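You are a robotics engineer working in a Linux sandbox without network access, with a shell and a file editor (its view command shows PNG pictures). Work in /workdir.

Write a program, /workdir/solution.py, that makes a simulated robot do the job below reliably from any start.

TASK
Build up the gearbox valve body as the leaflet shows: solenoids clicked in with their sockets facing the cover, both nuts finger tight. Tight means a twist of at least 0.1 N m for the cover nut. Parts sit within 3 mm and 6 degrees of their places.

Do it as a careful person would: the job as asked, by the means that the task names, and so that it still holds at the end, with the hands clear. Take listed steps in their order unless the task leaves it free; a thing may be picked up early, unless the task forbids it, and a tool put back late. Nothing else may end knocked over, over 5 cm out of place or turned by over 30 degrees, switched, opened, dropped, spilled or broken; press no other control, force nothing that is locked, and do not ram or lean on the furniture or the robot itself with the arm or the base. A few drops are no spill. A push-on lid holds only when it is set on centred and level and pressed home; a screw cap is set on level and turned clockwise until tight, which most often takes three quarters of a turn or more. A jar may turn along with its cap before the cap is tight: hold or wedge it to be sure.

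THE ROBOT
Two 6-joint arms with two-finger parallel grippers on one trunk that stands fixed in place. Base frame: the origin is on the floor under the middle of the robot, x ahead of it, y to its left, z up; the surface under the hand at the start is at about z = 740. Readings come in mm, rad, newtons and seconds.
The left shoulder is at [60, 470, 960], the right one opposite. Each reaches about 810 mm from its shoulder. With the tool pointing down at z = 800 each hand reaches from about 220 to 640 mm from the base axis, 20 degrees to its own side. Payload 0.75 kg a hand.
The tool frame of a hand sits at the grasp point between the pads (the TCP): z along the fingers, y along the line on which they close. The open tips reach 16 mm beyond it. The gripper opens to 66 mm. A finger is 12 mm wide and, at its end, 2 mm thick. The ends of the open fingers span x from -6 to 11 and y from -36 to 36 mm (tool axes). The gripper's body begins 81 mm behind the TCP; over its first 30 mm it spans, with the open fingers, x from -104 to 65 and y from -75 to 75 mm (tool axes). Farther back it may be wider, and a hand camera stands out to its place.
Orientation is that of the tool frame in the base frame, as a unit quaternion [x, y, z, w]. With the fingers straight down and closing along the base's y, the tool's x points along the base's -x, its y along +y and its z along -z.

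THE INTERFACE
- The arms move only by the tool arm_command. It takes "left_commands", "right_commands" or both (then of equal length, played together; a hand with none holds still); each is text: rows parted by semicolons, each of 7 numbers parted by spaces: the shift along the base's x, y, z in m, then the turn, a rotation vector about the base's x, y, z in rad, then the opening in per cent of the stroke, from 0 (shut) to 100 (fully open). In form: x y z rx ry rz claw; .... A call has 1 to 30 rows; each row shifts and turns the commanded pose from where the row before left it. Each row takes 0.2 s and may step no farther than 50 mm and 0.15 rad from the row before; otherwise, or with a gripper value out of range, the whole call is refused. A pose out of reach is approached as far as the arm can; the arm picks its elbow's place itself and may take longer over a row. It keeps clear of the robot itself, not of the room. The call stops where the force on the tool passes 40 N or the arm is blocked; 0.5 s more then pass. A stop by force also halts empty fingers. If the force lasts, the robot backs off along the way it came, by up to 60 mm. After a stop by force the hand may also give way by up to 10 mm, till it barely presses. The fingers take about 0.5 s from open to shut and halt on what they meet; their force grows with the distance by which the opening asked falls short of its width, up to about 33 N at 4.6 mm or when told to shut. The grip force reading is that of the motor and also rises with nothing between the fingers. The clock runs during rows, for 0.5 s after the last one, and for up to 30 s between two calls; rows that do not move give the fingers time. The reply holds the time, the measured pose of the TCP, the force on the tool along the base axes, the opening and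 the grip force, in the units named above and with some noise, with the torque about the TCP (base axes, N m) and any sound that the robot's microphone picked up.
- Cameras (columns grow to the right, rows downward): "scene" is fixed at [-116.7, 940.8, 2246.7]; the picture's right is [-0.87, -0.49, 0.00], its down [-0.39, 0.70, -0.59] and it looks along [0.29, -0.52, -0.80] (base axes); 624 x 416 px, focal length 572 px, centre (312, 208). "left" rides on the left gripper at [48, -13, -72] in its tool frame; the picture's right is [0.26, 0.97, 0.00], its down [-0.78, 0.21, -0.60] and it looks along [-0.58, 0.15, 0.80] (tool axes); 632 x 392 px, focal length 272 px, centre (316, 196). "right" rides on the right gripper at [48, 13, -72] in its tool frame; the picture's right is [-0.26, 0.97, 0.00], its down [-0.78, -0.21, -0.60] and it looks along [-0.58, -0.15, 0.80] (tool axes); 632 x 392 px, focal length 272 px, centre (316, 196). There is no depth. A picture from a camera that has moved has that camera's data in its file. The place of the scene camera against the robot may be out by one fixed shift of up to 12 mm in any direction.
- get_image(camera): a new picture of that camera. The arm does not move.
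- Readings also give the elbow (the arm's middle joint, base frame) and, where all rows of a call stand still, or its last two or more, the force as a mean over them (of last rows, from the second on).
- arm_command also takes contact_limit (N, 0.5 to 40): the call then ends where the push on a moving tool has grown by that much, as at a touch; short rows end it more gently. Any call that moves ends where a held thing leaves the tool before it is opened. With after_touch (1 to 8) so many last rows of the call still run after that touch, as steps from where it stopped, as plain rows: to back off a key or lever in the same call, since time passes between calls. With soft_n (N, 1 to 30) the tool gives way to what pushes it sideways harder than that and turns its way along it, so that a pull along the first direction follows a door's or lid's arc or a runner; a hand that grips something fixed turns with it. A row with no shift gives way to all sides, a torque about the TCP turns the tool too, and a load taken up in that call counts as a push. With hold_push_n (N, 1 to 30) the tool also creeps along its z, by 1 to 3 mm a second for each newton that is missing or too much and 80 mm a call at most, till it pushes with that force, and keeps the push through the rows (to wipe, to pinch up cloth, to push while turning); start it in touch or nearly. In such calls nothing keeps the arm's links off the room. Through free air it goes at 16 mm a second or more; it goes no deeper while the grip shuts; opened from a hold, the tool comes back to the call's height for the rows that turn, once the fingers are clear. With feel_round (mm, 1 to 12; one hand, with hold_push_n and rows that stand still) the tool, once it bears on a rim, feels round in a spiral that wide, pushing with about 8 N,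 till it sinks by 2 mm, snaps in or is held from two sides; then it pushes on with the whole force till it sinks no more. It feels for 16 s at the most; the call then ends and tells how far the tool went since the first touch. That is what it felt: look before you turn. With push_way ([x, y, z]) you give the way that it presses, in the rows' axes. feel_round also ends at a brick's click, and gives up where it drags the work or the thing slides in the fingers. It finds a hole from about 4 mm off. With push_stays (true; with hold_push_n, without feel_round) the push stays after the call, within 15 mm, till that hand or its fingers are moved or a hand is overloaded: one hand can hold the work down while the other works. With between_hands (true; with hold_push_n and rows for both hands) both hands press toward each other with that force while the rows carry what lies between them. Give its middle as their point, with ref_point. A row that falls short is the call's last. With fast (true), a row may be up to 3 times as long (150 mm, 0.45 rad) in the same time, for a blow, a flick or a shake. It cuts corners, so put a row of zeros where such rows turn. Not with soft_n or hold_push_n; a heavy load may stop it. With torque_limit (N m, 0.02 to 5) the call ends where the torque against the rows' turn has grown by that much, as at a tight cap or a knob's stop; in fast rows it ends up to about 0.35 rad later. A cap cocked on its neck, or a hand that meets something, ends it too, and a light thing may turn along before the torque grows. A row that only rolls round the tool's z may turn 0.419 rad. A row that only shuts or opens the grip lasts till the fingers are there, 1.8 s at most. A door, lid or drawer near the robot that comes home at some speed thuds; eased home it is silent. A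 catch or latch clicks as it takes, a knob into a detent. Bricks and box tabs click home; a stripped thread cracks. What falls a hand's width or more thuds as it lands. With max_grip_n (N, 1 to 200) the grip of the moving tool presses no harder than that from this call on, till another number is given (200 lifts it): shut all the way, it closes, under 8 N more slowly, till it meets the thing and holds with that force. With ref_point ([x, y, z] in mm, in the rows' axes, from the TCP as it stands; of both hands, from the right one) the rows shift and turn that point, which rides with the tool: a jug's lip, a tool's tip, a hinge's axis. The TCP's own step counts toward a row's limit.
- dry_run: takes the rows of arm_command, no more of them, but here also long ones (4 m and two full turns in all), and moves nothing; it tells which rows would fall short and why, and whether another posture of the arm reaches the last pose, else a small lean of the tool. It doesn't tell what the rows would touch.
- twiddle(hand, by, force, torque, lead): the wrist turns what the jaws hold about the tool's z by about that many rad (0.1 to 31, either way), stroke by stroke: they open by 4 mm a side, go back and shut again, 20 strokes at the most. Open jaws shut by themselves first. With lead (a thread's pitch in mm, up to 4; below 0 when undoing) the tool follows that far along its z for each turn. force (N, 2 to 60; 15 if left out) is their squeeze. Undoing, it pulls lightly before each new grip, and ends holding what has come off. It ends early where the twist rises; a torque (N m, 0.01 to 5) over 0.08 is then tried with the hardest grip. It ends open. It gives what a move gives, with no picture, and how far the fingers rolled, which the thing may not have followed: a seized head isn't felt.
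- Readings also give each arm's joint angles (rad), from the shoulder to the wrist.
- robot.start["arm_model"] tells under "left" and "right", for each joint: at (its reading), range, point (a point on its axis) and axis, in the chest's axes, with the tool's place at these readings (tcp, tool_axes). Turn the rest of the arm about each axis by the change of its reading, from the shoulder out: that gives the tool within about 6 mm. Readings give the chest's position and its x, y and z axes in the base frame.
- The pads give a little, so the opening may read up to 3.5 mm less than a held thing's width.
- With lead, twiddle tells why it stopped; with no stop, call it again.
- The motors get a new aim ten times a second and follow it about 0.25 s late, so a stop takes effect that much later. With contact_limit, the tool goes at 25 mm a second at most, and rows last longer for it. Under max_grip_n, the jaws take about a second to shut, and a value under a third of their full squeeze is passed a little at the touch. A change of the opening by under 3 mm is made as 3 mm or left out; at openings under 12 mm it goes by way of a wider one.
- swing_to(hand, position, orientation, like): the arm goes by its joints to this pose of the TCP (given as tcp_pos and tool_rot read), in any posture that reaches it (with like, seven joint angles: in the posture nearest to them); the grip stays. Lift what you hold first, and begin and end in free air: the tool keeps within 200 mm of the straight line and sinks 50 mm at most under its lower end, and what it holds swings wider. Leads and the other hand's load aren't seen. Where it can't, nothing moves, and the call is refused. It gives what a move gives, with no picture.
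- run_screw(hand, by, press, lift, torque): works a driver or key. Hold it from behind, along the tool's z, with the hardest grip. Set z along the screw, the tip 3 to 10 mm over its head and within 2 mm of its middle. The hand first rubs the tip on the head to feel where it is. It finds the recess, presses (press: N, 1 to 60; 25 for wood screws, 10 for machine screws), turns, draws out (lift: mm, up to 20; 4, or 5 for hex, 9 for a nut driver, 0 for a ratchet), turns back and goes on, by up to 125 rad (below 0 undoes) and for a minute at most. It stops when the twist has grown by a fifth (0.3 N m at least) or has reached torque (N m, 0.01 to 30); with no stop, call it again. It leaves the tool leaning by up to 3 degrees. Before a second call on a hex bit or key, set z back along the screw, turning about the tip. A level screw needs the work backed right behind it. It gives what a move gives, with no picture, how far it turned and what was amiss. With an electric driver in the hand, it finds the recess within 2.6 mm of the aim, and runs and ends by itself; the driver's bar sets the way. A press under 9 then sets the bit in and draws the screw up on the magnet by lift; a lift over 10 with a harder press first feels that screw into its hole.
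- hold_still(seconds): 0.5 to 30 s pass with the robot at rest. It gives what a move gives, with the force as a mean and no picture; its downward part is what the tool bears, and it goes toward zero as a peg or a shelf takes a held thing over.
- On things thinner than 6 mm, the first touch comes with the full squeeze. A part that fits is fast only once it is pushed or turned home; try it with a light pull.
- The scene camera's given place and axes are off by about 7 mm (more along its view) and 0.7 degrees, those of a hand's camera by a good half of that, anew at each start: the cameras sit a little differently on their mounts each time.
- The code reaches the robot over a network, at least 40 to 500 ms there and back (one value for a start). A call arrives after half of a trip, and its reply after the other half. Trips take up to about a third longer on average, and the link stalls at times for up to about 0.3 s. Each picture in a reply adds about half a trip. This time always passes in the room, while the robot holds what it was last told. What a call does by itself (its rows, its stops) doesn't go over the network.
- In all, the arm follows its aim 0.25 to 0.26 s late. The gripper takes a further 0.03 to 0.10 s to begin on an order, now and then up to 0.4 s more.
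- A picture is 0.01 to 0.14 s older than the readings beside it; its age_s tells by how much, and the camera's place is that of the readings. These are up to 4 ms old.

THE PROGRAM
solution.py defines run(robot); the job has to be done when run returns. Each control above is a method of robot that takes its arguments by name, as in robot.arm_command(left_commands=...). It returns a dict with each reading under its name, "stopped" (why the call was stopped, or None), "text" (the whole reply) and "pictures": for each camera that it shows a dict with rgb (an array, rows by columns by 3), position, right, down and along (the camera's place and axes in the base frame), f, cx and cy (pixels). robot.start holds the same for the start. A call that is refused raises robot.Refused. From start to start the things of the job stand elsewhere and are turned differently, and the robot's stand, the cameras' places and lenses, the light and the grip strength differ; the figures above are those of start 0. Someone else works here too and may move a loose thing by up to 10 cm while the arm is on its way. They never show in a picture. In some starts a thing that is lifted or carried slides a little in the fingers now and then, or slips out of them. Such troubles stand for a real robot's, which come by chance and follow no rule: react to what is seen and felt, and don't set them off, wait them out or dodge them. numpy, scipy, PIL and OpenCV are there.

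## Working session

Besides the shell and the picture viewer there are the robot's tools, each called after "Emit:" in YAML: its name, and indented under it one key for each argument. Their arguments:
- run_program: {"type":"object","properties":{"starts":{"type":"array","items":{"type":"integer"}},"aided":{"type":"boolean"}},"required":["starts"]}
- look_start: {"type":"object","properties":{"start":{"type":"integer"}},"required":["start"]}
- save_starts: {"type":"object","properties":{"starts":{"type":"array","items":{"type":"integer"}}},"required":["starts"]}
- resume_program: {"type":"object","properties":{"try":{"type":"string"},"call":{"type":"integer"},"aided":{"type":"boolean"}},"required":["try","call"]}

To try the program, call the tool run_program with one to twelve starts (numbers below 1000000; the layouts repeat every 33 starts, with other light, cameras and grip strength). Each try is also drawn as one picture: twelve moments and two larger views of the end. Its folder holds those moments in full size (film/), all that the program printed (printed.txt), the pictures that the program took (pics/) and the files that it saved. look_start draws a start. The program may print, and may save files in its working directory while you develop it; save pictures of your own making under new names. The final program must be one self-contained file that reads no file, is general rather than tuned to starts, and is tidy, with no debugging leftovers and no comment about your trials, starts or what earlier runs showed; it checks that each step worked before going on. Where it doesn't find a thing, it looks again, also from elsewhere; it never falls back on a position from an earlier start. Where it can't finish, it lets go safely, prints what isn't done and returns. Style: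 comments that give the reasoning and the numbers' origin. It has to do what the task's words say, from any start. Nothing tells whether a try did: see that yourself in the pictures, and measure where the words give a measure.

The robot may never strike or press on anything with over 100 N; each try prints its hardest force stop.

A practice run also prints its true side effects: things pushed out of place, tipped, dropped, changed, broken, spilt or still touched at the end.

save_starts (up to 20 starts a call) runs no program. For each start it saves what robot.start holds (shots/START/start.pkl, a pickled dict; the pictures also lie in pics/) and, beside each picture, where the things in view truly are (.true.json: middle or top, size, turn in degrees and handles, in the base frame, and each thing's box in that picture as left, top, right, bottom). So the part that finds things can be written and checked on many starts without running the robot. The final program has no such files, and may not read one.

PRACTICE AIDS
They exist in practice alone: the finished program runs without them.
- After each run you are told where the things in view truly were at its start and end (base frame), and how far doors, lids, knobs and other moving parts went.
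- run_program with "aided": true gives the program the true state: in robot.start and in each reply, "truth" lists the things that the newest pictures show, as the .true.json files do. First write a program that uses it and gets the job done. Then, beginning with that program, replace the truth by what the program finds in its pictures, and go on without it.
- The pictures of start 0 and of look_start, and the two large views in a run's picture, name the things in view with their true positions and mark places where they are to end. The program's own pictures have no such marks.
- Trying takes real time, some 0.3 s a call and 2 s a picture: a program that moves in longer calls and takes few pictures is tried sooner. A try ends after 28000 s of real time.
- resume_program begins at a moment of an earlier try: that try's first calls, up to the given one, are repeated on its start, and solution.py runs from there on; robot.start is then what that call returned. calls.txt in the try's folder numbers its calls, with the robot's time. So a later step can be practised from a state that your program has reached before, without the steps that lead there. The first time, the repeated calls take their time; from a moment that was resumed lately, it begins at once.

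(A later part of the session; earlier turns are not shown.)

```bash
cd /workdir; cat src/c_arm.py
```

```text
# ---------------------------------------------------------------- one arm

# Link lengths and joint ranges, from robot.start["arm_model"]. The upper arm is cranked by CRANK.
UPPER_ARM, CRANK, FOREARM, HAND = 305.85, 0.19595, 300.0, 199.7
LONGEST_REACH = 598.0  # of the wrist; straighter than this, the elbow no longer follows well
# The wrist stays bent, as its two rolls line up at zero.
JOINT_LOW, JOINT_HIGH = np.array([[-2.85, -1.65, 0.15, -1.95, 0.14, -2.85], [2.85, 1.215, 2.85, 1.95, 2.05, 2.85]])
STIFFNESS = np.array([300.0, 280.0, 380.0, 60.0, 65.0, 60.0])  # N m / rad, roughly: torque over lag while pressing
STROKE = 66.0
# Unknowns of the calibration and how large they may be: six joint offsets, the camera's shift and turn on its
# mount, and the shift and turn of the robot's frame against the body.
SPREAD = np.array([0.002, 0.01, 0.01, 0.08, 0.08, 0.08] + [8] * 3 + [0.007] * 3 + [300, 300, 6, 0.3])


def lead(q, way):
    """How far each joint's aim must lie ahead of where it is to stop, moving up (way 1) or down (way -1).

    Friction grows with the load, so the sag and the friction of shoulder and elbow both go by the links' levers.
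    The factors are fitted to slow sweeps of each joint in free air.
    """
    a, b, c = np.sin([q[1] + CRANK, q[1] + q[2], q[1] + q[2] + q[4]])
    up = np.array([2.1, -7.4 * a - 1.7 * b, 1.1 * b - 4.4 * c, 3.0, 3.5 - 1.8 * c, 2.0])
    down = np.array([-2.1, -24.9 * a - 19.7 * b - 2.5 * c, -15.1 * b - 5.0 * c, -3.0, -3.5 - 1.8 * c, -2.0])
    return np.where(way > 0, up, down) / 1000


def eased(length, pace):
    """Fractions of a way, one for each row, that start and end gently and step about pace at the most."""
    count = max(1, int(np.ceil(1.4 * length / pace)))
    u = np.arange(1, count + 1) / count
    return 0.75 * (1 - np.cos(np.pi * u)) / 2 + 0.25 * u


class Arm:
    """An arm with its hand camera. Poses are the true ones in the body's frame; q are joint readings.

    The readings are off by a constant angle in each joint, so these are worked out from pictures of the body.
    """

    def __init__(self, robot, name):
        self.robot, self.name, self.side = robot, name, (-1 if name == "left" else 1)
        self.shoulder = np.array([60.0, -470.0 * self.side, 960.0])
        self.mount = rz(15 * DEG * self.side) @ at(51, 0, -72.3) @ ry(-36.7 * DEG) @ rz(np.pi / 2)
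        self.rest = at(-170, -30 - 400 * self.side, 210) @ pointing(0)  # out of the other arm's way
        self.errors, self.sights, self.fingers, self.tint = np.zeros(16), [], None, np.ones(3)
        self.way, self.trim, self.opening, self.parked = np.ones(6), np.zeros(6), STROKE, False
        self.part, self.hold, self.gripped = None, None, 0.0  # what the hand holds, its pose in the tool frame, its width
        self.snapped = False  # whether a snap has been heard since this was last cleared
        self.partner, self.synced = self, False  # the other arm; whether aim is exactly the commanded pose
        self.read(robot.start)
        self.aim = self.q.copy()

    # -- kinematics

    def links(self, q):
        """The frames after each joint, in the robot's frame."""
        s, frames, T = self.side, [], at(*self.shoulder)
        for step in (rz(s * q[0]), ry(q[1] + CRANK), at(z=UPPER_ARM) @ ry(q[2] - CRANK), at(z=FOREARM) @ rz(s * q[3]),
                     ry(q[4]), rz(s * q[5]) @ at(z=HAND)):
            T = T @ step
            frames.append(T)
        return frames

    def chain(self, q):
        return self.links(q)[-1]

    def unchain(self, T, longest=np.inf):
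        """The joint angles for a pose in the robot's frame, and the distance from shoulder to wrist that it needs."""
        w = T[:3, 3] - HAND * T[:3, 2] - self.shoulder
        waist, reach = np.arctan2(w[1], w[0]), np.linalg.norm(w)
        bend = np.arccos(np.clip((min(reach, longest) ** 2 - UPPER_ARM ** 2 - FOREARM ** 2) / (2 * UPPER_ARM * FOREARM), -1, 1))
        lift = np.arctan2(np.hypot(w[0], w[1]), w[2]) - np.arctan2(FOREARM * np.sin(bend), UPPER_ARM + FOREARM * np.cos(bend))
        M = (rz(waist) @ ry(lift + bend))[:3, :3].T @ T[:3, :3]
        return np.array([self.side * waist, lift - CRANK, bend + CRANK, self.side * np.arctan2(M[1, 2], M[0, 2]),
                         np.arccos(np.clip(M[2, 2], -1, 1)), self.side * np.arctan2(M[2, 1], -M[2, 0])]), reach

    def base(self, errors=None):
        """The robot's frame in that of the body, which stands about 490 mm ahead with its top at 792 mm."""
        e = self.errors if errors is None else errors
        return at(*e[12:15]) @ rz(e[15]) @ at(-490, -30, -792)

    def tool(self, q=None, errors=None):
        e = self.errors if errors is None else errors
        return self.base(e) @ self.chain((self.q if q is None else q) + e[:6])

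    def camera(self, errors=None):
        """The camera's pose in the tool frame."""
        return nudge(self.mount, (self.errors if errors is None else errors)[6:12])

    def joints(self, T):
        q, reach = self.unchain(inv(self.base()) @ T, LONGEST_REACH)
        return q - self.errors[:6], reach

    def reaches(self, T):
        q, reach = self.joints(T)
        return reach < LONGEST_REACH and q[4] > 0.3 and (q > JOINT_LOW).all() and (q < JOINT_HIGH).all()

    def outward(self, point):
        """The azimuth from the shoulder to a point."""
        d = np.asarray(point)[:2] - apply(self.base(), self.shoulder)[:2]
        return np.arctan2(d[1], d[0])

    def tipped(self, T, point):
        """T, tipped about the point by up to 4 degrees where that spares the arm its last 20 mm of reach."""
        out = self.outward(point)
        tip = np.clip((self.joints(T)[1] - 578) / HAND, 0, 4 * DEG)
        return at(*point) @ rz(out) @ ry(-tip) @ rz(-out) @ inv(at(*point)) @ T

    def foot(self):
        """The middle of the held part's foot, in the tool frame."""
        return apply(self.hold @ self.part.kind.inner, (0, 0, -self.part.kind.upright.height))

    def jacobian(self, point):
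        """Shift of a point that rides on the tool, and the tool's turn, for each joint's turn."""
        frames = [self.base() @ T for T in self.links(self.q + self.errors[:6])]
        axes = [T[:3, k] * (self.side if k == 2 else 1) for T, k in zip(frames, (2, 1, 1, 2, 1, 2))]
        return np.array([np.r_[np.cross(a, point - T[:3, 3]), a] for a, T in zip(axes, frames)]).T

    # -- moving

    def read(self, reply):
        self.reply = reply
        self.snapped |= "snap" in reply.get("text", "")
        self.q = self.unchain(pose(Rotation.from_quat(reply[self.name + "_tool_rot"]).as_matrix(), reply[self.name + "_tcp_pos"]))[0]
        self.width = reply[self.name + "_opening"]

    def swing(self, T):
        """Goes to T in free air. Unlike rows, this also tells exactly what the commanded pose is."""
        q = self.joints(T)[0]
        self.way = np.sign(q - self.q)
        self.aim = q + lead(q, self.way)
        A = self.chain(self.aim)
        self.read(self.robot.swing_to(hand=self.name, position=A[:3, 3].tolist(),
                                      orientation=Rotation.from_matrix(A[:3, :3]).as_quat().tolist()))
        self.synced = True
        return self.went()

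    def went(self):
        """Whether the last call ran through. A stop resets the commanded poses of both arms to where they then are."""
        stopped = self.reply["stopped"] or "out of reach" in self.reply["text"]
        if stopped:
            self.aim, self.synced, self.partner.synced = self.q.copy(), False, False
        if self.part and self.width < self.gripped / 2:
            self.part, self.synced = None, False
            raise Trouble("it slipped out of the fingers")
        return not stopped

    def sync(self):
        if not self.synced:
            with contextlib.suppress(self.robot.Refused):
                self.swing(self.tool())

    def rows(self, a, b):
        """Rows from one joint aim to another, within the limits of 50 mm and 0.15 rad a row (0.419 for a pure roll)."""
        d = gap(self.chain(a), self.chain(b))
        most = 0.41 if (a[:5] == b[:5]).all() else 0.145
        if np.linalg.norm(d[:3]) < 48 and np.linalg.norm(d[3:]) < most and abs(b - a).max() < 0.5:
            return [d / [1000, 1000, 1000, 1, 1, 1]]
        return self.rows(a, (a + b) / 2) + self.rows((a + b) / 2, b)

    def send(self, aims, **options):
        """Plays joint aims as rows. Returns False where the robot stopped them or fell short."""
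        claw = np.clip(100 * self.opening / STROKE, 0, 100)
        rows = [row for a, b in zip([self.aim] + aims, aims) for row in self.rows(a, b)]
        for first in range(0, len(rows), 30):
            text = ";".join(" ".join(f"{v:.6f}" for v in (*row, claw)) for row in rows[first:first + 30])
            self.read(self.robot.arm_command(**{self.name + "_commands": text}, **options))
            if not self.went():
                return False
        self.aim = aims[-1]
        return True

    def follow(self, path, extra=0.0, **options):
        """Moves through joint readings, each aim set ahead by the friction and sag to be expected."""
        aims, last = [], self.q
        for q in path:
            moving = abs(q - last) > 0.0015
            self.way, last = np.where(moving, np.sign(q - last), self.way), np.where(moving, q, last)
            aims.append(q + lead(q, self.way) + self.trim + extra)
        return self.send(aims, **options)

    def line(self, start, end, pace):
        d = gap(start, end)
        return [self.joints(nudge(start, u * d))[0] for u in eased(max(np.linalg.norm(d[:3]), 250 * np.linalg.norm(d[3:])), pace)]

    def arc(self, start, end, pace):
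        """A way that is straight in the joints, and so stays within reach."""
        a, b = self.joints(start)[0], self.joints(end)[0]
        length = max(np.linalg.norm(gap(start, end)[:3]), 250 * abs(b - a).max())
        return [a + u * (b - a) for u in eased(length, pace)]

    def move(self, T, pace=25.0, **options):
        return self.follow(self.line(self.tool(), T, pace), **options)

    def settle(self, T, point=(0, 0, 0), tolerance=0.7, height=1.5):
        """Corrects until the point (tool frame) is within tolerance sideways and within height of where T puts it.

        Each move scatters by about half a millimetre, and by more far out, so the tolerances widen with each try.
        """
        for ease in 1.12 ** np.arange(12):
            now = self.tool()
            miss = np.r_[apply(T, point) - apply(now, point), gap(now, T)[3:]]
            if max(np.hypot(*miss[:2]) / tolerance, abs(miss[2]) / height, np.linalg.norm(miss[3:]) / 0.02) < ease:
                return True
            # Damped, since the aims scatter by some mrad in a way that hardly moves the tool.
            J = self.jacobian(apply(now, point)) * np.array([1, 1, 0.5, 60, 60, 60])[:, None]
            step = np.linalg.solve(J.T @ J + 50.0 ** 2 * np.eye(6), J.T @ (miss * [1, 1, 0.5, 60, 60, 60]))
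            self.way = np.where(abs(step) > [0.0005, 0.002, 0.001, 0.001, 0.001, 0.002], np.sign(step), self.way)
            self.trim = np.clip(self.trim + 0.5 * step, -0.03, 0.03)
            q = self.joints(T)[0]
            if not self.send([q + lead(q, self.way) + self.trim]):
                break
        return False

    def slide(self, T, start, end, point, most):
        """Moves T's height from start to end while a part in the hand runs in its hole through the point.

        An aim that runs ahead of a soft arm also pushes sideways and wedges the part. So each step is short and
        begins where the hand has got to, and where it sticks a straight force is added, up to most newtons.
        """
        way, force = np.sign(end - start), 0.0
        for _ in range(12):
            here = gap(T, self.tool())[2]
            if way * (end - here) < 2.5:
                return True
            there = here + np.clip(end - here, -12, 12)
            went = self.follow(self.line(at(z=here) @ T, at(z=there) @ T, 5), self.give(point, -way * force))
            stuck = way * (gap(T, self.tool())[2] - here) < 0.3 * abs(there - here)
            note('      slide', here, there, force, gap(T, self.tool())[:3], np.array(self.reply[self.name + '_wrist_force']))
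            if not went or stuck and force >= most:
                break
            force = min(most, force + 5) if stuck else max(0.0, force - 5)
        return False

    def roll(self, angle, pace=0.4, **options):
        """Turns the last joint alone to this reading."""
        angles = np.linspace(self.aim[5], angle, 2 + int(abs(angle - self.aim[5]) / pace))[1:]
        return self.send([np.r_[self.aim[:5], a] for a in angles], **options)

    def grip(self, opening, force=200):
        """Sets the opening in mm and returns the width that the fingers stop at."""
        self.opening = opening
        self.send([self.aim], max_grip_n=force)
        return self.width

    def give(self, point, force):
        """How far the joints give under a downward push of this force at the point."""
        return self.jacobian(np.array(point, float))[:3].T @ [0, 0, -force] / 1000 / STIFFNESS

    def press(self, T, point, force):
        q = self.joints(T)[0]
        return self.send([q + lead(q, self.way) + self.trim + self.give(point, force)] * 2)

    def relax(self):
        """Takes the push off, so that the hand stays put when it lets go."""
        self.send([self.q + (lead(self.q, np.ones(6)) + lead(self.q, -np.ones(6))) / 2 + self.trim])

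    # -- looking

    def look(self):
        picture = self.robot.get_image(camera=self.name)["pictures"][self.name]
        return View(picture["rgb"] / self.tint, picture["f"], (picture["cx"], picture["cy"]), self.tool() @ self.camera(), self.tool(), self.width)

    def facing(self, point, attitude, distance, row=110.0):
        """The tool pose with this attitude that shows the point in that picture row, which the fingers leave free."""
        ray = unit(np.array([0, (row - 196) / 272, 1]))
        return at(*(np.array(point) - apply(attitude @ self.camera(), distance * ray))) @ attitude

    def learn(self, view, fit):
        """Takes a sight of the body into the calibration and moves the view to where it then stands."""
        # The readings are good to about 0.25 mm and 1.2 mrad at the tool.
        lever = np.eye(6)
        lever[:3, 3:] = np.cross(np.eye(3), fit.T[:3, 3] - self.tool()[:3, 3]).T
        cov = 0.3 * fit.cov + lever @ np.diag([0.25 ** 2] * 3 + [0.0012 ** 2] * 3) @ lever.T
        self.sights.append((self.q.copy(), inv(view.T) @ fit.T, np.linalg.cholesky(np.linalg.inv(cov)).T))
        self.calibrate()
        view.tool, view.T = self.tool(), self.tool() @ self.camera()

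    def calibrate(self):
        def misses(x):
            e = x * SPREAD
            camera = self.camera(e)
            out = [x] + [weight @ gap(np.eye(4), self.tool(q, e) @ camera @ seen) for q, seen, weight in self.sights[-30:]]
            if self.fingers:
                out.append(self.fingers[1] @ gap(np.eye(4), camera @ self.fingers[0]))
            return np.concatenate(out)

        self.errors = least_squares(misses, self.errors / SPREAD, loss="soft_l1", f_scale=2.0, x_scale="jac", max_nfev=12).x * SPREAD

    def learn_fingers(self, views):
        """Finds the camera's place against the open fingers, which alone stay dark in all of the views."""
        view = views[-1]
        view = View(view.rgb, view.f, view.centre + 0.5, self.mount, np.eye(4), STROKE)
        fit = fit_fingers(view, np.median([v.rgb.max(2) for v in views], 0).astype(np.float32))
        if fit.share > 0.6:
            self.fingers = (inv(self.mount) @ fit.T, np.linalg.cholesky(np.linalg.inv(0.3 * fit.cov)).T)
            self.calibrate()

    def learn_tint(self, views):
        """The body's top is neutral grey, which tells the camera's colour cast."""
        places = np.array(list(itertools.product(range(-15, 35, 5), range(-60, 120, 5), [0])), float)
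        colours = np.vstack([sample(view.rgb, view.project(places)[None])[0] for view in views])
        colours = colours[colours.sum(1) > np.nanmedian(colours.sum(1))]
        self.tint = np.median(colours / colours.mean(1, keepdims=True), 0)
```

```bash
cd /workdir; cat src/d_parts.py
```

```text
# ---------------------------------------------------------------- the parts
# Each part has its origin in the middle of its top and z up. Sizes are fitted to hand camera pictures.

# Hue range (degrees), least and most saturation, least and most brightness against the wood's, all with the body
# taken as neutral grey. The wood itself has a hue of 32 and a saturation of 0.42.
PAINTS = {"orange": (10, 28, 0.6, 1, 0.3, 9), "yellow": (44, 62, 0.62, 1, 0.6, 9), "green": (110, 150, 0.35, 1, 0.2, 9),
          "blue": (205, 235, 0.45, 1, 0.2, 9), "red": (-20, 13, 0.33, 1, 0.25, 9), "purple": (245, 295, 0.25, 1, 0.2, 9),
          "brass": (35, 54, 0.5, 1, 0.2, 9), "mesh": (34, 48, 0.42, 1, 0.15, 0.62), "grey": (0, 360, 0, 0.22, 0.6, 9),
          "white": (0, 360, 0, 0.22, 0.8, 9), "black": (0, 360, 0, 0.16, 0.22, 0.6), "dark": (0, 360, 0, 1, 0, 0.55)}
# Sections of a finger: z, least and most x (tool axes), thickness. Read from side views by the other hand.
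FINGER = np.array([[-74, -22, 22, 24], [-48, -26, 28, 27], [-33, -21, 20, 22], [-9, -9.5, 14.6, 13], [16.3, -0.4, 9.4, 2.5]])
TILTS = np.arange(0, 56, 5) * DEG  # of the hand; tipped farther, the camera would meet the bench
AROUND = np.arange(12) * 30 * DEG
ACROSS, ALONG = AROUND[::6], AROUND[3::6]  # azimuths at which the fingers close across and along the x axis


def painted(view, paint):
    if paint not in view.masks:
        hue, saturation, value = cv2.split(cv2.cvtColor(cv2.GaussianBlur(view.rgb, (0, 0), 0.6), cv2.COLOR_RGB2HSV))
        wood = (abs(hue - 32) < 5) & (abs(saturation - 0.42) < 0.08)
        value = value / (np.median(value[wood]) if wood.sum() > 3000 else np.percentile(value, 75))
        h0, h1, s0, s1, v0, v1 = PAINTS[paint]
        view.masks[paint] = (((hue - h0) % 360 <= h1 - h0) & (saturation >= s0) & (saturation <= s1)
                             & (value >= v0) & (value <= v1)).astype(np.float32)
    return view.masks[paint]


def post(x, y, radius, bottom, top, half=(0, 0)):
    """A solid: an upright cylinder, which half draws out to a block with round corners."""
    return (x, y, *half, radius, bottom, top)


def distances(points, solids):
    """How far each point lies outside the nearest of the solids (below zero inside)."""
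    solids, p = np.asarray(solids, float), points[..., None, :]
    d = abs(p[..., :2] - solids[:, :2]) - solids[:, 2:4]
    aside = np.linalg.norm(np.maximum(d, 0), axis=-1) + np.minimum(d.max(-1), 0) - solids[:, 4]
    above = np.maximum(p[..., 2] - solids[:, 6], solids[:, 5] - p[..., 2])
    return np.where((aside > 0) & (above > 0), np.hypot(aside, above), np.maximum(aside, above)).min(-1)


def finger_section(z):
    return [np.interp(z, FINGER[:, 0], FINGER[:, k]) for k in (1, 2, 3)]


def behind_fingers(view, places):
    """Which of the places the fingers hide."""
    p, eye = apply(inv(view.tool), places), apply(inv(view.tool), view.T[:3, 3])
    z = np.arange(-50.0, 16.4, 2.0)
    u = (z - eye[2]) / np.maximum(p[:, 2:] - eye[2], 1e-6)
    x, y = (eye[k] + u * (p[:, k:k + 1] - eye[k]) for k in (0, 1))
    low, high, thick = finger_section(z)
    inner = view.width / 2 + 0.1 * (16.3 - z)  # the fingers' edges are bevelled more and more away from the tips
    return ((u < 1) & (x > low - 1) & (x < high + 1) & (abs(y) > inner) & (abs(y) < view.width / 2 + thick + 0.5)).any(1)


def ring(z, radius, count=None, y=0.0):
    return circle(0, y, z, radius, count or int(12 + 1.6 * radius))


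def rim(eye, z, radius, face=0):
    """What shows of a ring on a cylinder: all of it on an end that faces the eye (1 top, -1 bottom), else the near side."""
    edges = ring(z, radius)
    return edges if face * (eye[2] - z) > 0 else edges[edges[:, :2] @ eye[:2] > radius * (1.5 * radius + 0.2 * np.hypot(*eye[:2]))]


def flanks(eye, path, radius):
    """The two silhouettes of a tube along a path of places and directions."""
    side = np.c_[radius * unit(np.cross(path[:, 3:], eye - path[:, :3])), np.zeros((len(path), 3))]
    return np.vstack([path + side, path - side])


def barrel(eye, radius, top, bottom):
    steep = abs(unit(eye)[2])
    return flanks(eye, line((0, 0, top), (0, 0, bottom), int(1 + (top - bottom) / 2.5 * np.sqrt(1 - steep ** 2))), radius)


def polygon(corners, z, count):
    return np.vstack([line((*a, z), (*b, z), count) for a, b in zip(corners, corners[1:])])


def spots(*points):
    return np.array(points, float)


class Kind:
    """What the parts of one sort share, and how they are found in pictures.

    outline(eye) lists their edges. marks are (points, paint, share): so many of the points show that paint (None:
    the part's own), or with a share below zero do not show it. period is the turn that leaves a part looking the
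    same (0 if it is round). stored is the height of its top at the start and floor that of what it stands in or on.
    The fingers come down with room to spare on each side, facing one of the azimuths, and take it where it is width
    wide, as far as depth below its top. It is pushed home with push newtons, if need be by fingertips span apart.
    """

    period, floor, azimuths, leans, shifts, pad, room, side = 0.0, TABLE, [0.0], [0.0], [0.0], 4.3, 6.0, "right"
    push, span, fallen, inner, stands = 15.0, 4.0, (), np.eye(4), True

    def __init__(self):
        self.upright = self
        self.name, self.solids = type(self).__name__.lower(), np.array(self.solids, float)
        self.height, self.grips = -self.solids[:, 5].min(), np.array(list(itertools.product(self.azimuths, TILTS, self.leans, self.shifts)))
        self.size = (abs(self.solids[:, :2]) + self.solids[:, 2:4] + self.solids[:, 4:5]).max()
        self.radius = self.solids[:, 4].max()
        self.points = np.vstack([circle(x + i * dx, y + j * dy, z, radius, 24)[:, :3] for x, y, dx, dy, radius, *ends in self.solids
                                 for i, j, z in itertools.product((-1, 1), (-1, 1), ends)])

    def turns(self):
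        """The turns that make no difference to the part; a nut turns to suit the pads."""
        return np.arange(0, 2 * np.pi - 0.01, self.period if self.period >= np.pi else 15 * DEG)

    def hold(self, azimuth, tilt, lean, shift):
        """The part's pose in the tool frame.

        Its axis crosses the pads 5 mm behind the tips, so at any tilt it leaves them near their lowest corner.
        """
        T = pointing(azimuth, tilt, lean) @ at(-self.pad, 0, -15 if lean else -11.4)
        tips = apply(T, list(itertools.product((-0.4, 9.4), (-self.width / 2 - self.room, self.width / 2 + self.room), [16.3])))[:, 2]
        depth = min(self.depth + 30 * abs(lean), self.height - 2)
        return inv(at(shift * np.cos(azimuth), shift * np.sin(azimuth), -depth - tips.min()) @ T)

    def edges(self, view, T, floor):
        """The edge points that neither the part itself, the floor round it nor the fingers hide."""
        eye = apply(inv(T), view.T[:3, 3])
        edges = np.vstack(self.outline(eye))
        rays = edges[:, None, :3] + unit(eye - edges[:, :3])[:, None] * np.arange(3, 40, 4.0)[:, None]
        places = apply(T, edges[:, :3])
        return edges[(distances(rays, self.solids).min(1) > -1.5) & (places[:, 2] > floor) & ~behind_fingers(view, places)]

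    def likeness(self, view, paint, R, places, count=None):
        """How well the paints match (0 to 1) for a part that is turned by R, at each of the places."""
        score = np.ones(len(places))
        for points, own, share in self.marks[:count]:
            live = np.flatnonzero(score > 0.3)
            for some in np.array_split(live, len(live) // 30000 + 1) if len(live) else []:
                uv = view.project(places[some, None] + points[:, :3] @ R.T)
                shown = np.nan_to_num(sample(painted(view, own or paint), uv)).mean(1)
                score[some] *= np.minimum(1, shown / share if share > 0 else (shown - 1) / share)
        return score

    def contrast(self, view, T, floor, R, places, blur):
        """How clearly the outline shows (0 to 1) at each of many poses near T, given by their turns and places."""
        edges = self.edges(view, T, floor)
        if len(edges) < 6:
            return np.zeros(len(places))
        normal = blur * edge_normals(view, T, edges)[2]
        uv = view.project(places[:, None] + edges[:, :3] @ np.swapaxes(R, -1, -2))
        step = np.nan_to_num(np.linalg.norm(sample(view.rgb, uv + normal) - sample(view.rgb, uv - normal), axis=2))
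        return (step / (step + 30)).mean(1)

    def track(self, view, guess, cov, floor=-np.inf):
        """Fits the part near a guess. Random trials come first, as rings that lie close together trap a plain fit."""
        root, rng, best = np.linalg.cholesky(cov), np.random.default_rng(0), np.zeros(6)
        for scale, blur in ((1.0, 2.0), (0.35, 1.2)):
            trials = np.vstack([best, best + scale * rng.normal(size=(400, 6))])
            d = trials @ root.T
            R = Rotation.from_rotvec(d[:, 3:]).as_matrix() @ guess[:3, :3]
            score = self.contrast(view, nudge(guess, d[0]), floor, R, guess[:3, 3] + d[:, :3], blur)
            best = trials[(score - 0.002 * (trials ** 2).sum(1)).argmax()]
        return Fit(view, view.rgb, lambda T: self.edges(view, T, floor), lambda slope, level: slope > 6, guess, cov, (3, 2, 2),
                   nudge(guess, root @ best))

    def sureness(self, view, paint, fit):
        """The quality of a fit from close by, where the fingers may hide some of the paint."""
        points, own, share = self.marks[0]
        places = apply(fit.T, points[:, :3])
        places = places[~behind_fingers(view, places) & view.shows(view.project(places))]
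        shown = sample(painted(view, own or paint), view.project(places)[None]).mean() if len(places) else share
        return fit.share * min(1, shown / share + 0.4)

    def find(self, view, paint, top, floor, clearance=None):
        """Fits of the parts that have their tops at this height; with clearance, only where something lies under them."""
        places = np.stack(np.meshgrid(*(np.arange(-300, 300, 2.0) + c for c in view.T[:2, 3] + [130, 0]), [top]), -1).reshape(-1, 3)
        places = places[view.shows(view.project(places)) & (np.linalg.norm(places - view.T[:3, 3], axis=1) < 420)]
        # The first mark looks the same at any turn, so it can weed out places before turns are tried.
        places = places[self.likeness(view, paint, np.eye(3), places, 1) > 0.5]
        if clearance:
            places = places[clearance(places + [0, 0, floor - top - 1]) < 0]
        turns = [rz(a) for a in (np.arange(0, self.period, min(0.25, 5 / self.size)) if self.period else [0.0])]
        scores = np.array([self.likeness(view, paint, R[:3, :3], places) for R in turns])
        fits = []
        while scores.size and scores.max() > 0.55 and len(fits) < 10:
            peak = places[scores.max(0).argmax()]
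            near, options = np.linalg.norm(places - peak, axis=1) < self.size + 12, []
            for R, score in zip(turns, scores):
                live = np.flatnonzero(near & (score > 0.4))
                if len(live):
                    value = self.contrast(view, at(*peak) @ R, floor, R[:3, :3], places[live], 1.5) * np.sqrt(score[live])
                    options.append((value.max(), at(*places[live[value.argmax()]]) @ R))
            guess = max(options, key=lambda option: option[0])[1]
            fit = self.track(view, guess, spread(2, 2, 1.2, 0.005, 0.005, 3 / self.size if self.period else 0.01), floor)
            # A finger would pass for a dark mark.
            hidden = any(behind_fingers(view, apply(fit.T, points[:, :3])).any() for points, own, _ in self.marks if own == "dark")
            fit.quality = 0 if hidden else fit.share * self.likeness(view, paint, fit.T[:3, :3], fit.T[None, :3, 3])[0]
            fits.append(fit)
            scores[:, near & (np.linalg.norm(places - guess[:3, 3], axis=1) < self.size + 12) | (places == peak).all(1)] = 0
        return fits


class Solenoid(Kind):
    """The socket points along -x."""

    period, stored, floor = 2 * np.pi, TABLE + 74, TABLE + 30
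    width, depth, azimuths = 28, 18, np.arange(-20, 21, 5) * DEG  # turned farther, a pad meets the socket
    side, push, span, stands = "left", 28.0, 8.0, False
    solids = [post(0, 0, 14, -44, 0), post(0, 0, 8, -66, 0), post(-14, 0, 1, -18, 0, (7.6, 6.6))]
    marks = [(ring(0, 10, 12), None, 0.95), (spots((-19, 5, 0), (-19, -5, 0), (-15, 0, 0)), None, 0.95),
             (np.vstack([ring(0, 17, 12)[[0, 1, 2, 3, 9, 10, 11], :3], spots((-19, 12, 0), (-19, -12, 0), (-26, 0, 0))]), None, -0.75)]

    def outline(self, eye):
        """The cap with its socket, the brass can under it, and the stem with two black seals."""
        top = ring(0, 12.6, 44)
        edges = [top[top[:, 0] > -9.5], polygon([(-13, 7.7), (-23, 7.7), (-23, -7.7), (-13, -7.7)], 0.5, 5), barrel(eye, 13.7, -2, -42),
                 rim(eye, -26.7, 13.7), rim(eye, -42.4, 13.5), barrel(eye, 7.8, -46, -64), rim(eye, -65.6, 7.5)]
        edges += [rim(eye, z, 8) for z in (-50.7, -58.6, -60.5)]
        if eye[0] < -35:  # the black face of the socket shows
            edges += [line((-23.2, -5, z), (-23.2, 5, z), 5) for z in (-3, -14)] + [line((-23.2, y, -4), (-23.2, y, -13), 4) for y in (-5.9, 5.9)]
        return edges


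class Screen(Kind):
    stored, floor, width, depth = TABLE + 46, TABLE + 18, 14, 14
    solids = [post(0, 0, 7, -40, 0)]
    marks = [(ring(0, 4, 8), None, 0.95), (ring(-19, 5, 16), "mesh", 0.25), (ring(-19, 14, 16), "mesh", -0.85)]

    def outline(self, eye):
        return [rim(eye, -1.1, 6.85, 1), barrel(eye, 6.95, -1, -38), rim(eye, -13.4, 6.9), rim(eye, -34.3, 6.9), rim(eye, -38.8, 6.85, -1)]


class Pipe(Kind):
    """A bow with its feet 44 mm apart along y."""

    period, stored, floor, width, depth, azimuths = np.pi, TABLE + 59, TABLE + 18, 10, 11.5, [np.pi / 2]
    push, span, stands = 12.0, 14.0, False
    solids = [post(0, 0, 5, -10, 0, (0, 22)), post(0, -22, 5, -53, 0), post(0, 22, 5, -53, 0)]
    marks = [(ring(-5, 2, 6), None, 0.3),
             (spots(*itertools.product((-2, 2), range(-14, 15, 4), [-5]), *itertools.product((-2, 2), (-22, 22), (-13, -20, -27))), None, 0.7),
             (spots(*itertools.product((-9, 9), (-10, 0, 10), [-5]), (0, 33, -5), (0, -33, -5)), None, -0.8)]

    def outline(self, eye):
        a = (np.arange(5) + 0.5) * np.pi / 10
        bend = np.stack([0 * a, 10.5 + 11.5 * np.cos(a), -16.5 + 11.5 * np.sin(a), 0 * a, -np.sin(a), np.cos(a)], 1)
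        half = np.vstack([line((0, 22, -52), (0, 22, -16.5), 12), bend, line((0, 10.5, -5), (0, 0, -5), 4)])
        feet = [ring(-53, 5, 16, y) for y in (-22, 22)]
        return ([flanks(eye, np.vstack([half, half * [1, -1, 1, 1, -1, 1]]), 4.9)]
                + [foot[np.cross(foot[:, 3:], [0, 0, 1]) @ unit(eye - foot[0, :3]) > 0.2] for foot in feet])


class Piston(Kind):
    stored, width, depth, shifts = TABLE + 24, 30, 13, [0.0, -6.0, -12.0]
    span = 23.5  # on its rim
    solids = [post(0, 0, 15, -24, 0)]
    marks = [(ring(0, 13, 16), None, 0.95), (ring(0, 18, 16), None, -0.9)]

    def outline(self, eye):
        return ([rim(eye, 0, 15, 1), ring(0, 11.1), barrel(eye, 15, -1, -23), rim(eye, -17.2, 15), rim(eye, -20.3, 15)]
                + [rim(eye, -23.8, 14.9, -1)] * int(eye[2] < 20))


class Spring(Kind):
    stored, floor, width, depth = TABLE + 38, TABLE + 18, 18, 15
    push, span = 3.0, 13.0
    solids = [post(0, 0, 9, -32, 0)]
    marks = [(ring(0, 7.5, 12), None, 0.85), (ring(0, 12, 12), None, -0.7), (ring(-10, 7.5, 12), None, 0.5)]

    def outline(self, eye):
        return [rim(eye, -0.3, 8.5, 1), ring(-0.3, 6.7), barrel(eye, 8.8, -1, -31), rim(eye, -31.5, 8.7, -1)]


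class Cover(Kind):
    """It lies along y."""

    period, stored, width, depth, azimuths = np.pi, TABLE + 28, 44, 20, [np.pi / 2]
    # Far out, only a hand that leans across it and takes it near one end gets there.
    leans, shifts, room = np.arange(-24, 25, 6) * DEG, [0.0, -30.0, -60.0], 9.0
    side, span = "left", 12.0
    solids = [post(0, 0, 4, -28, 0, (18, 86))]
    marks = [(ring(0, 10, 6), None, 0.9), (spots(*itertools.product((-17, 17), range(-84, 85, 24), [0])), None, 0.95),
             (spots(*itertools.product((-27, 27), (-70, 0, 70), [0]), (0, 95, 0), (0, -95, 0)), None, -0.8),
             (spots((0, 78, 0), (0, -78, 0)), None, -0.6)]

    def outline(self, eye):
        return ([line((x, -82, 0), (x, 82, 0), 36) for x in (-22, 22)] + [line((-15, y, 0), (15, y, 0), 10) for y in (-90, 90)]
                + [ring(0, 3.9, 20, y) for y in (-78, 78)] + [ring(1.3, 15.2, 20, y) for y in (-40, 0, 40)])


class Nut(Kind):
    """Two of its flats face along y."""

    period, stored, width, depth = np.pi / 3, TABLE + 13, 13, 9.5
    pad = 0.0  # it has to sit on the wrist's axis to be screwed on
    solids = [post(0, 0, 7.5, -13, 0), post(0, 0, 8.5, -13, -11)]
    marks = [(ring(0, 5.6, 12), None, 0.7), (ring(0, 1.8, 6), "dark", 0.7), (ring(0, 13, 12), None, -0.7)]

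    def outline(self, eye):
        corners = [(7.5 * np.cos(a), 7.5 * np.sin(a)) for a in np.arange(7) * np.pi / 3]
        slope = unit(eye)[2]
        if slope > 0.3:
            return [ring(0, 4.2, 24), polygon(corners, 0, 3), rim(eye, -12.8, 8.45)]
        side = [flanks(eye, line((0, 0, -0.5), (0, 0, -10), 8), 7.1), rim(eye, 0, 7.1), rim(eye, -10.5, 8), rim(eye, -13, 8.45, -int(slope < -0.3))]
        return side[3 * int(slope < -0.8):] + [ring(-13, 4.2, 24)] * int(slope < -0.3)


class Fallen(Kind):
    """A part that stands on its head or lies along x. inner is its own frame in this one.

    grasps are (x, y, azimuths, width, firm); only from a firm one can it be set upright, the others just move it.
    """

    def __init__(self, kind, marks, attitude, grasps=None):
        points = apply(attitude, kind.points)
        middle, (length, breadth, height) = (points.max(0) + points.min(0)) / 2, np.ptp(points, axis=0).round(2)
        if attitude[2, 2] < -0.5:
            self.solids, self.grasps = [post(0, 0, kind.radius, -height, 0)], [(0, 0, AROUND, breadth, True)]
        else:
            self.solids, self.period = [post(0, 0, 1, -height, 0, (length / 2 - 1, breadth / 2 - 1))], 2 * np.pi
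            # Taken askew, it swings as the pads close.
            self.grasps = grasps or [(0, 0, ACROSS, breadth, True), (0, 0, ALONG, length, True), (0, 0, AROUND, np.hypot(length, breadth), False)]
        self.inner, self.marks, self.depth = at(z=-height / 2) @ at(*-middle) @ attitude, marks, height / 2 + 8
        super().__init__()
        self.upright, self.name = kind, kind.name
        kind.fallen += (self,)

    def edges(self, view, T, floor):
        edges = self.upright.edges(view, T @ self.inner, floor)
        return np.c_[apply(self.inner, edges[:, :3]), edges[:, 3:] @ self.inner[:3, :3].T]


def back(radius, places, y=0.0):
    """Points along the upper side of a cylinder that lies along x."""
    return spots(*((x, y + radius * np.sin(a), radius * (np.cos(a) - 1)) for x in places for a in (-0.4, 0, 0.4)))


SOLENOID, SCREEN, PIPE, PISTON, SPRING, COVER, NUT = Solenoid(), Screen(), Pipe(), Piston(), Spring(), Cover(), Nut()
Fallen(PISTON, [(np.vstack([ring(0, 12, 12), ring(0, 6, 6)]), None, 0.95), PISTON.marks[1]], rx(np.pi))
Fallen(PISTON, [(ring(0, 2.5, 6), None, 0.6), (back(15, [-6.7]), "dark", 0.5), (back(15, (-2, 2, 6, 10)), None, 0.7)], ry(np.pi / 2))
Fallen(NUT, [(ring(0, 6.4, 12), None, 0.8), *NUT.marks[1:]], rx(np.pi))
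Fallen(NUT, [(ring(-2, 2.5, 6), None, 0.8), (back(7, (-5, -1, 3)), None, 0.8), (ring(-8, 14, 12), None, -0.7)], ry(97 * DEG))
Fallen(SPRING, [(ring(-2, 3, 6), None, 0.5), (back(8, range(-14, 15, 4)), None, 0.7), (ring(-9, 22, 12), None, -0.7)], ry(np.pi / 2))
Fallen(SCREEN, [(ring(-1, 2.5, 6), "brass", 0.5), (back(7, (10, 14, 18)), None, 0.7), (back(7, (-10, -5, 0, 4)), "brass", 0.5)], ry(np.pi / 2))
Fallen(PIPE, [(ring(-4, 23.5, 24), None, 0.4), (np.vstack([back(5, (-22, -12, -2, 8), y) for y in (-22, 22)]), None, 0.6),
              (spots(*itertools.product((-24, -10, 4), (-8, 8), [-6])), None, -0.8)], ry(np.pi / 2),
       [(5, 0, ACROSS, 54, True), (-10, -22, ACROSS, 10, False), (-10, 22, ACROSS, 10, False), (21.5, 0, ALONG, 10, False)])
# A solenoid rolls until its socket rests on the bench, 17 degrees below the level. It is taken by cap and socket, or by its stem.
for way in (-1, 1):
    Fallen(SOLENOID, [(ring(-2, 2.5, 6), "brass", 0.5), (back(14, (11, 17, 23, 29), 4.9 * way), None, 0.9),
                      (spots(*itertools.product((19, 24, 29), [-14 * way], [-12])), None, 0.9),
                      (spots(*itertools.product((19, 24, 29), [26 * way], [-14]), *itertools.product((-8, -14), (-5, 0, 5), [-4])), None, -0.7)],
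           ry(np.pi / 2) @ rz(107 * DEG * way), [(24, 0, ACROSS, 37.8, True), (-24, 4.9 * way, ACROSS, 16, False)])
```

```bash
cd /workdir; cat src/e_plan.py
```

```text
# ---------------------------------------------------------------- what stands where, and how to reach it

class Part:
    """A part and where it is; floor is the height of what it stands in or on."""

    def __init__(self, kind, paint, T, floor):
        self.kind, self.paint, self.T, self.floor = kind, paint, T, floor
        self.score, self.merit, self.view = 0.0, 0.0, None  # of all sightings together; of the best one; the last one
        self.stops, self.stray = 0, False  # how often it has been set down on the way; whether it may have fallen

    def matches(self, other):
        """Whether two sightings are of the same thing."""
        d = gap(self.T, other.T)
        return ((self.kind, self.paint, self.floor) == (other.kind, other.paint, other.floor)
                and np.linalg.norm(d[:2]) < 9 and (self.kind.period < 2 * np.pi or abs(d[5]) < 0.6))


class Seat:
    """A place for a part. Its foot enters there at the height of mouth, and it shows from floor up."""

    def __init__(self, kind, paint, T, mouth=0.0, floor=None):
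        self.kind, self.paint, self.T, self.mouth = kind, paint, T, mouth
        self.floor = mouth if floor is None else floor
        self.flat = mouth == TABLE or T[2, 3] - kind.height > mouth - 3  # there is no hole

    def holds(self, part):
        return part.floor == self.floor and np.linalg.norm(gap(self.T, part.T)[:2]) < 4


# The leaflet's steps in their order, with the colours as it shows them from the robot's left to its right. The
# solenoids go in from the far end, so that a vacant hole is at hand to pass them from one arm to the other.
LEAFLET = ([Seat(SOLENOID, paint, at(*hole, 44)) for hole, paint in zip(SOLENOID_HOLES, ("blue", "yellow", "yellow", "green", "blue", "orange"))][::-1]
           + [Seat(SCREEN, "black", at(*hole, 16)) for hole in SCREEN_HOLES] + [Seat(PIPE, "brass", at(*np.mean(PIPE_HOLES, 0), 28.6))]
           + [Seat(PISTON, "grey", at(*bore, 8)) for bore in BORES]
           + [Seat(SPRING, paint, at(*bore, 20.5), 8) for bore, paint in zip(BORES, ("red", "white", "purple"))]
           + [Seat(COVER, "grey", at(*BORES[1], 28), STUD_TOP, 0)] + [Seat(NUT, "brass", at(*stud, 41), STUD_TOP, 28) for stud in STUDS])

BODY = [post(2.7, 0, 8, TABLE, 0, (64, 127)), post(2.7, 0, 4, TABLE, -25, (78, 143)), post(2.7, 0, 4, TABLE, -38, (12, 162)),
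        *(post(*stud, 4, 0, STUD_TOP) for stud in STUDS)]
STOPOVER_COST = 4.0
CLEAR = 60.0  # a height that is over all things on the bench; the solenoids' tops are at 44


def finger_points(opening):
    z = np.r_[np.arange(16.3, -18, -4.2), -25, -33, -48, -60]
    low, high, thick = finger_section(z)
    return np.vstack([np.c_[low + u * (high - low), side * (opening / 2 + v * thick), z]
                      for u, v in ((0, 0), (1, 0), (0.1, 0.8), (0.5, 1), (0.9, 0.8)) for side in (-1, 1)])


# The fingers' rail, the camera, the housing and the wrist, as seen from the fingers (tool frame).
HAND_POINTS = np.array([*itertools.product((-24, 0, 24), np.linspace(-76, 76, 9), (-74, -100)), *itertools.product((44, 66), (-24, -8, 8, 24), (-70, -92)),
                        *itertools.product(np.linspace(-106, -40, 4), (-28, 0, 28), [-95]), *itertools.product((-35, 35), (-35, 35), (-150, -200))], float)
STAND = (200, 880)  # the robot keeps its hands out of what lies behind this x and below this z (probed with dry_run)


class Bench:
    """The things on the bench, as far as they are known."""

    def __init__(self):
        self.loose, self.fitted, self.holders, self.holes = [], [], [], []  # holes are those vacated in the holders
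        self.shunned, self.doubted = [], []  # hand poses that led to a mishap; sightings that did not hold

    def add_holder(self, parts):
        """The holder that these parts stand in is a block that reaches 14 or 20 mm beyond their feet."""
        points, floor = np.vstack([apply(part.T, part.kind.points) for part in parts]), parts[0].floor
        middle, sides, turn = cv2.minAreaRect(points[points[:, 2] < floor - 5, :2].astype(np.float32))
        half = np.array(sides) / 2 + (20 if parts[0].kind is SOLENOID else 14)
        self.holders.append((at(*middle, floor) @ rz(turn * DEG), [post(0, 0, 3, TABLE - floor, 0, half - 3)]))

    def clearance(self, points, skip=None, body=BODY):
        """How far the points keep from everything but skip."""
        flat = points.reshape(-1, 3)
        gaps = distances(flat, body)
        for T, solids in [(part.T, part.kind.solids) for part in self.loose + self.fitted if part is not skip] + self.holders:
            near = np.flatnonzero((flat[:, 2] < T[2, 3] + 40) & (abs(flat[:, :2] - T[:2, 3]).max(1) < 130))
            gaps[near] = np.minimum(gaps[near], distances(apply(inv(T), flat[near]), solids))
        return gaps.reshape(points.shape[:-1])

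    def vacant(self, seat, skip):
        return self.clearance(apply(seat.T, [(0, 0, -5)]), skip)[0] > 12

    def rests(self, kind, stray):
        """The ways that a part may rest, as the arguments for Kind.find: where it is stored, or else anywhere."""
        floors = {TABLE, 0.0, *(T[2, 3] for T, _ in self.holders), *(28.0 for part in self.fitted if part.kind is COVER)}
        yield kind, kind.stored, kind.floor, None
        for shape, floor in itertools.product((kind, *kind.fallen) if stray else (), floors):
            if (shape, floor + shape.height) != (kind, kind.stored):
                yield shape, floor + shape.height, floor, self.clearance if floor > TABLE else None

    def hides(self, view, places):
        """Which places on the body the fingers or a part hide."""
        rays = places[:, None] + (view.T[:3, 3] - places)[:, None] / view.T[2, 3] * np.arange(2, 48, 4.0)[:, None]
        return behind_fingers(view, places) | (self.clearance(rays, body=BODY[3:]).min(1) < 1.5)

    def strain(self, arm, poses, opening, skip=None):
        """A cost for having the hand at each of the poses: about 1 for each thing that is slightly awkward."""
        q, reach = (np.array(column) for column in zip(*map(arm.joints, poses)))
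        # Towards a straight elbow or wrist the arm follows less and less exactly, and the shoulder needs room to correct.
        cost = (np.maximum(np.c_[(reach - 560) / 15, (0.7 - q[:, 4]) / 0.2, (q[:, 1] - 1.14) / 0.03], 0) ** 2).sum(1) + (q[:, 5] / 2) ** 2
        cost[(reach > LONGEST_REACH - 1) | (q < JOINT_LOW).any(1) | (q > JOINT_HIGH).any(1) | (q[:, 4] + arm.errors[4] < JOINT_LOW[4])] = np.inf
        for T in self.shunned:
            cost += 6 * (abs(np.array(poses) - T)[:, :3] < [0.12, 0.12, 0.12, 12]).all((1, 2))
        live = np.flatnonzero(np.isfinite(cost))
        if len(live):
            fingers, hand = (np.array([apply(poses[i], points) for i in live]) for points in (finger_points(opening), HAND_POINTS))
            # The tips have to come close to what the part stands on, so their last 8 mm are not counted.
            fingers[..., 2] = np.maximum(fingers[..., 2], fingers[..., 2].min(1, keepdims=True) + 8)
            fingers = self.clearance(fingers, skip).min(1)
            stand = (apply(inv(arm.base()), hand)[..., ::2] - STAND).max(-1)
            hand = np.min([self.clearance(hand, skip), hand[..., 2] - TABLE, stand], (0, 2))
            cost[live] += (np.maximum(5 - fingers, 0) / 1.5) ** 2 + (np.maximum(15 - hand, 0) / 4) ** 2
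            cost[live[(fingers < -2) | (hand < 2)]] = np.inf
        return cost

    def grips(self, arm, part, T, room):
        """For each way to grip the part, the least cost of having it at T, and the turn of the part that gives it."""
        kind = part.kind
        hands = [inv(kind.hold(*grip)) for grip in kind.grips]
        poses = [T @ rz(turn) @ hand for hand in hands for turn in kind.turns()]
        if kind is NUT and T[2, 3] > 0:
            poses = [arm.tipped(A, T[:3, 3]) for A in poses]
        cost = self.strain(arm, poses, kind.width + 2 * room, part).reshape(len(hands), -1)
        if kind is NUT and T is part.T:
            cost += np.tile([0, 1.5, np.inf, 1.5], 6)  # pads that meet two corners do not turn it
        return cost.min(1), kind.turns()[cost.argmin(1)]


# An arm takes a part to a seat in one grip. hold is the part's pose in the tool frame and width that between the
# pads; first and last are turns that make no difference to the part, at the start and at the seat.
Carry = collections.namedtuple("Carry", "cost arm part seat hold width first last dragged grip")


def best_carry(arm, part, start, seat, taking, leaving):
    """The best carry from the pose start to the seat, given the costs of the grips at both ends."""
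    kind = part.kind
    azimuth, tilt, lean, shift = kind.grips.T
    cost = taking[0] + leaving[0] + (tilt / (20 * DEG)) ** 2 + (lean / (13 * DEG)) ** 4 + (shift / (50 if kind is COVER else kind.size / 3)) ** 2
    dragged = kind is COVER and seat.flat
    if kind is SOLENOID:
        cost += (azimuth / (18 * DEG)) ** 4
    if kind is COVER and not dragged:
        # It weighs about 5 N, which is all that the shoulder can raise at 600 mm, and hangs level only in a square grip.
        cost += (max(0, np.linalg.norm(start[:2, 3] - apply(arm.base(), arm.shoulder)[:2]) - 570) / 8) ** 2
        cost[(lean != 0) | (shift != 0)] = np.inf
    if not seat.flat:
        cost[(shift != 0) | (tilt > 0) & (kind is NUT)] = np.inf
    best = cost.argmin()
    first, last = rz(taking[1][best]), rz((taking if dragged else leaving)[1][best])
    return Carry(cost[best], arm, part, seat, kind.hold(*kind.grips[best]), kind.width, first, last, dragged, kind.grips[best] / [DEG, DEG, DEG, 1])


def stopovers(bench, arms, part):
    """Free places where a part can be stood to change arms or grip.

    These are vacant holes for a solenoid, places that the cover can be dragged to, and else a row in front of the body.
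    """
    kind = part.kind
    if kind is SOLENOID:
        return [Seat(kind, part.paint, seat.T) for seat in LEAFLET if seat.kind is kind and seat.paint != part.paint and bench.vacant(seat, part)]
    foot = np.vstack([circle(x, y + side * half, 3 - kind.height, across + radius, 12)[:, :3]
                      for x, y, across, half, radius, _, _ in kind.solids for side in np.linspace(-0.8, 0.8, 7)])
    if kind is not COVER:
        seats = [Seat(kind, part.paint, at(-165, y, TABLE + kind.height), TABLE) for y in range(-120, 121, 40)]
        return [seat for seat in seats if bench.clearance(apply(seat.T, foot), part).min() > 20]
    seats = []
    for azimuth in arms[0].outward(part.T[:3, 3]) + np.arange(-50, 31, 20) * DEG:
        for way in range(25, 201, 25):
            seat = Seat(kind, part.paint, at(*(part.T[:2, 3] - way * rz(azimuth)[:2, 0]), TABLE + kind.height) @ rz(heading(part.T)), TABLE)
            if bench.clearance(apply(seat.T, foot), part).min() < 10:
                break
            seats.append(seat)
    return seats


def plan(bench, arms, parts, seat):
    """The next carry of one of the parts: straight to the seat, or to a stopover where that is much easier.

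    Its cost is that of the whole way.
    """
    @functools.lru_cache(None)
    def grips(arm, part, place):
        return bench.grips(arm, part, place.T, part.kind.room if place is part or part.kind is COVER else 3)

    def best(part, start, goal):
        return cheapest(best_carry(arm, part, start.T, goal, grips(arm, part, start), grips(arm, part, goal)) for arm in arms)

    options = [best(part, part, seat) for part in parts]
    if cheapest(options).cost > STOPOVER_COST:
        part = min(parts, key=lambda part: min(grips(arm, part, part)[0].min() for arm in arms))
        for stop in stopovers(bench, arms, part):
            first = best(part, part, stop)
            way = np.linalg.norm(gap(part.T, stop.T)[:2]) * first.dragged
            options.append(first._replace(cost=first.cost + best(part, stop, seat).cost + way / 50 + STOPOVER_COST * 4 ** part.stops))
    return cheapest(options)


def cheapest(carries):
    return min(carries, key=lambda carry: carry.cost, default=None)


SWINGS = np.r_[-TILTS[8:0:-1], TILTS]  # tilts for turning a part over; beyond -40 degrees the housing meets the bench


def hands(bench, arm, part, point, floor, azimuths, width):
    """Poses for holding a fallen part at a point, with each of the azimuths and SWINGS, and their costs."""
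    poses = [at(*point) @ pointing(azimuth, tilt) @ at(-part.kind.pad, 0, -11.4) for azimuth in azimuths for tilt in SWINGS]
    poses = np.array([at(z=max(0, floor + 2 - apply(T, [(-0.4, 0, 16.3), (9.4, 0, 16.3)])[:, 2].min())) @ T for T in poses])
    return poses, bench.strain(arm, poses, width + 2 * part.kind.room, part) + np.tile((SWINGS / (45 * DEG)) ** 4, len(azimuths))


def pluggings(bench, arm, part, goal, take, cost, width):
    """Carries that put a lying solenoid or pipe, which could not stand on the bench, straight into a hole."""
    kind, hold = part.kind.upright, inv(take) @ part.T
    seats = [Seat(kind, part.paint, hole.T @ rz(turn), hole.mouth) for hole in bench.holes if hole.kind is kind and bench.vacant(hole, part)
             for turn in (AROUND if kind is SOLENOID else [0])] + [goal] * (kind is PIPE)
    for last in (rz(turn) @ inv(part.kind.inner) for turn in kind.turns() if seats):
        puts = np.array([seat.T @ last @ inv(hold) for seat in seats])
        costs = cost + bench.strain(arm, puts, width + 8, part) + (np.arccos(-puts[:, 2, 2]) / (45 * DEG)) ** 4
        # A solenoid whose socket faces the robot is the easiest to take next.
        costs += [(heading(seat.T) / 2) ** 2 if kind is SOLENOID else STOPOVER_COST * (seat is not goal) for seat in seats]
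        yield Carry(costs.min(), arm, part, seats[costs.argmin()], hold, width, np.eye(4), last, False, np.array([np.arcsin(take[2, 0]), np.arcsin(puts[costs.argmin(), 2, 0]), heading(seats[costs.argmin()].T)]) / -DEG)


def turnovers(bench, arms, part, goal):
    """Carries that set a fallen part upright, or lay it at a stopover so that this can be done next.

    The hand tips one way to take it and the other way to put it down, and the part topples the rest of the way.
    """
    shape, kind = part.kind, part.kind.upright
    foot = -(part.T @ shape.inner)[:3, 2]
    tipping = np.arctan2(2 * kind.radius, kind.height)  # tilted farther than this, it falls on its side

    def toppling(angle, limit):
        return np.where(angle < 0.75 * limit, (angle / (0.45 * limit)) ** 4, np.inf)

    for arm, (x, y, azimuths, width, firm) in itertools.product(arms, shape.grasps):
        takes, taking = hands(bench, arm, part, apply(part.T, (x, y, -shape.height / 2)), part.floor, heading(part.T) + azimuths, width)
        footwards = takes[:, :3, 2] @ foot
        if not kind.stands and firm:
            for take in np.flatnonzero(np.isfinite(taking) & (footwards > 0.49)):
                yield from pluggings(bench, arm, part, goal, takes[take], taking[take], width)
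        elif not kind.stands:
            taking[footwards > 0.2] = np.inf  # the fingers would lean on its thicker end
        for seat in stopovers(bench, arms, part) if np.isfinite(taking).any() else ():
            puts, leaving = hands(bench, arm, part, (*seat.T[:2, 3], TABLE + min(kind.radius, kind.height / 2)), TABLE, AROUND, width)
            feet = np.einsum("pij,tj->tpi", puts[:, :3, :3], foot @ takes[:, :3, :3])
            slant = np.arccos(np.clip(-feet[..., 2], -1, 1))
            # A part that is laid down is best taken next with the fingers tipped 35 degrees towards its foot.
            later = leaving.reshape(12, -1)[np.rint(np.arctan2(-feet[..., 1], -feet[..., 0]) / AROUND[1]).astype(int), 1]
            later = np.minimum(later, 20) + STOPOVER_COST * (3 if firm else 6)
            if firm and kind.stands:
                ending = np.minimum(toppling(slant, tipping), toppling(abs(slant - np.pi / 2), np.pi / 2 - tipping) + later)
            else:
                ending = np.where(abs(takes[:, None, 2, 0] - puts[:, 2, 0]) < 0.01, later, np.inf)
            cost = taking[:, None] + leaving + ending
            take, put = np.unravel_index(cost.argmin(), cost.shape)
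            hold, tilted = inv(takes[take]) @ part.T, slant[take, put]
            height = kind.height / 2 * abs(np.cos(tilted)) + kind.radius * np.sin(tilted)
            seat.T = at(*seat.T[:2, 3], TABLE + height) @ pose((puts[put] @ hold)[:3, :3], 0) @ at(z=shape.height / 2)
            yield Carry(cost[take, put], arm, part, seat, hold, width, np.eye(4), np.eye(4), False,
                        np.array([SWINGS[take % len(SWINGS)], AROUND[put // len(SWINGS)], SWINGS[put % len(SWINGS)], tilted, x * DEG, firm * DEG]) / DEG)
```

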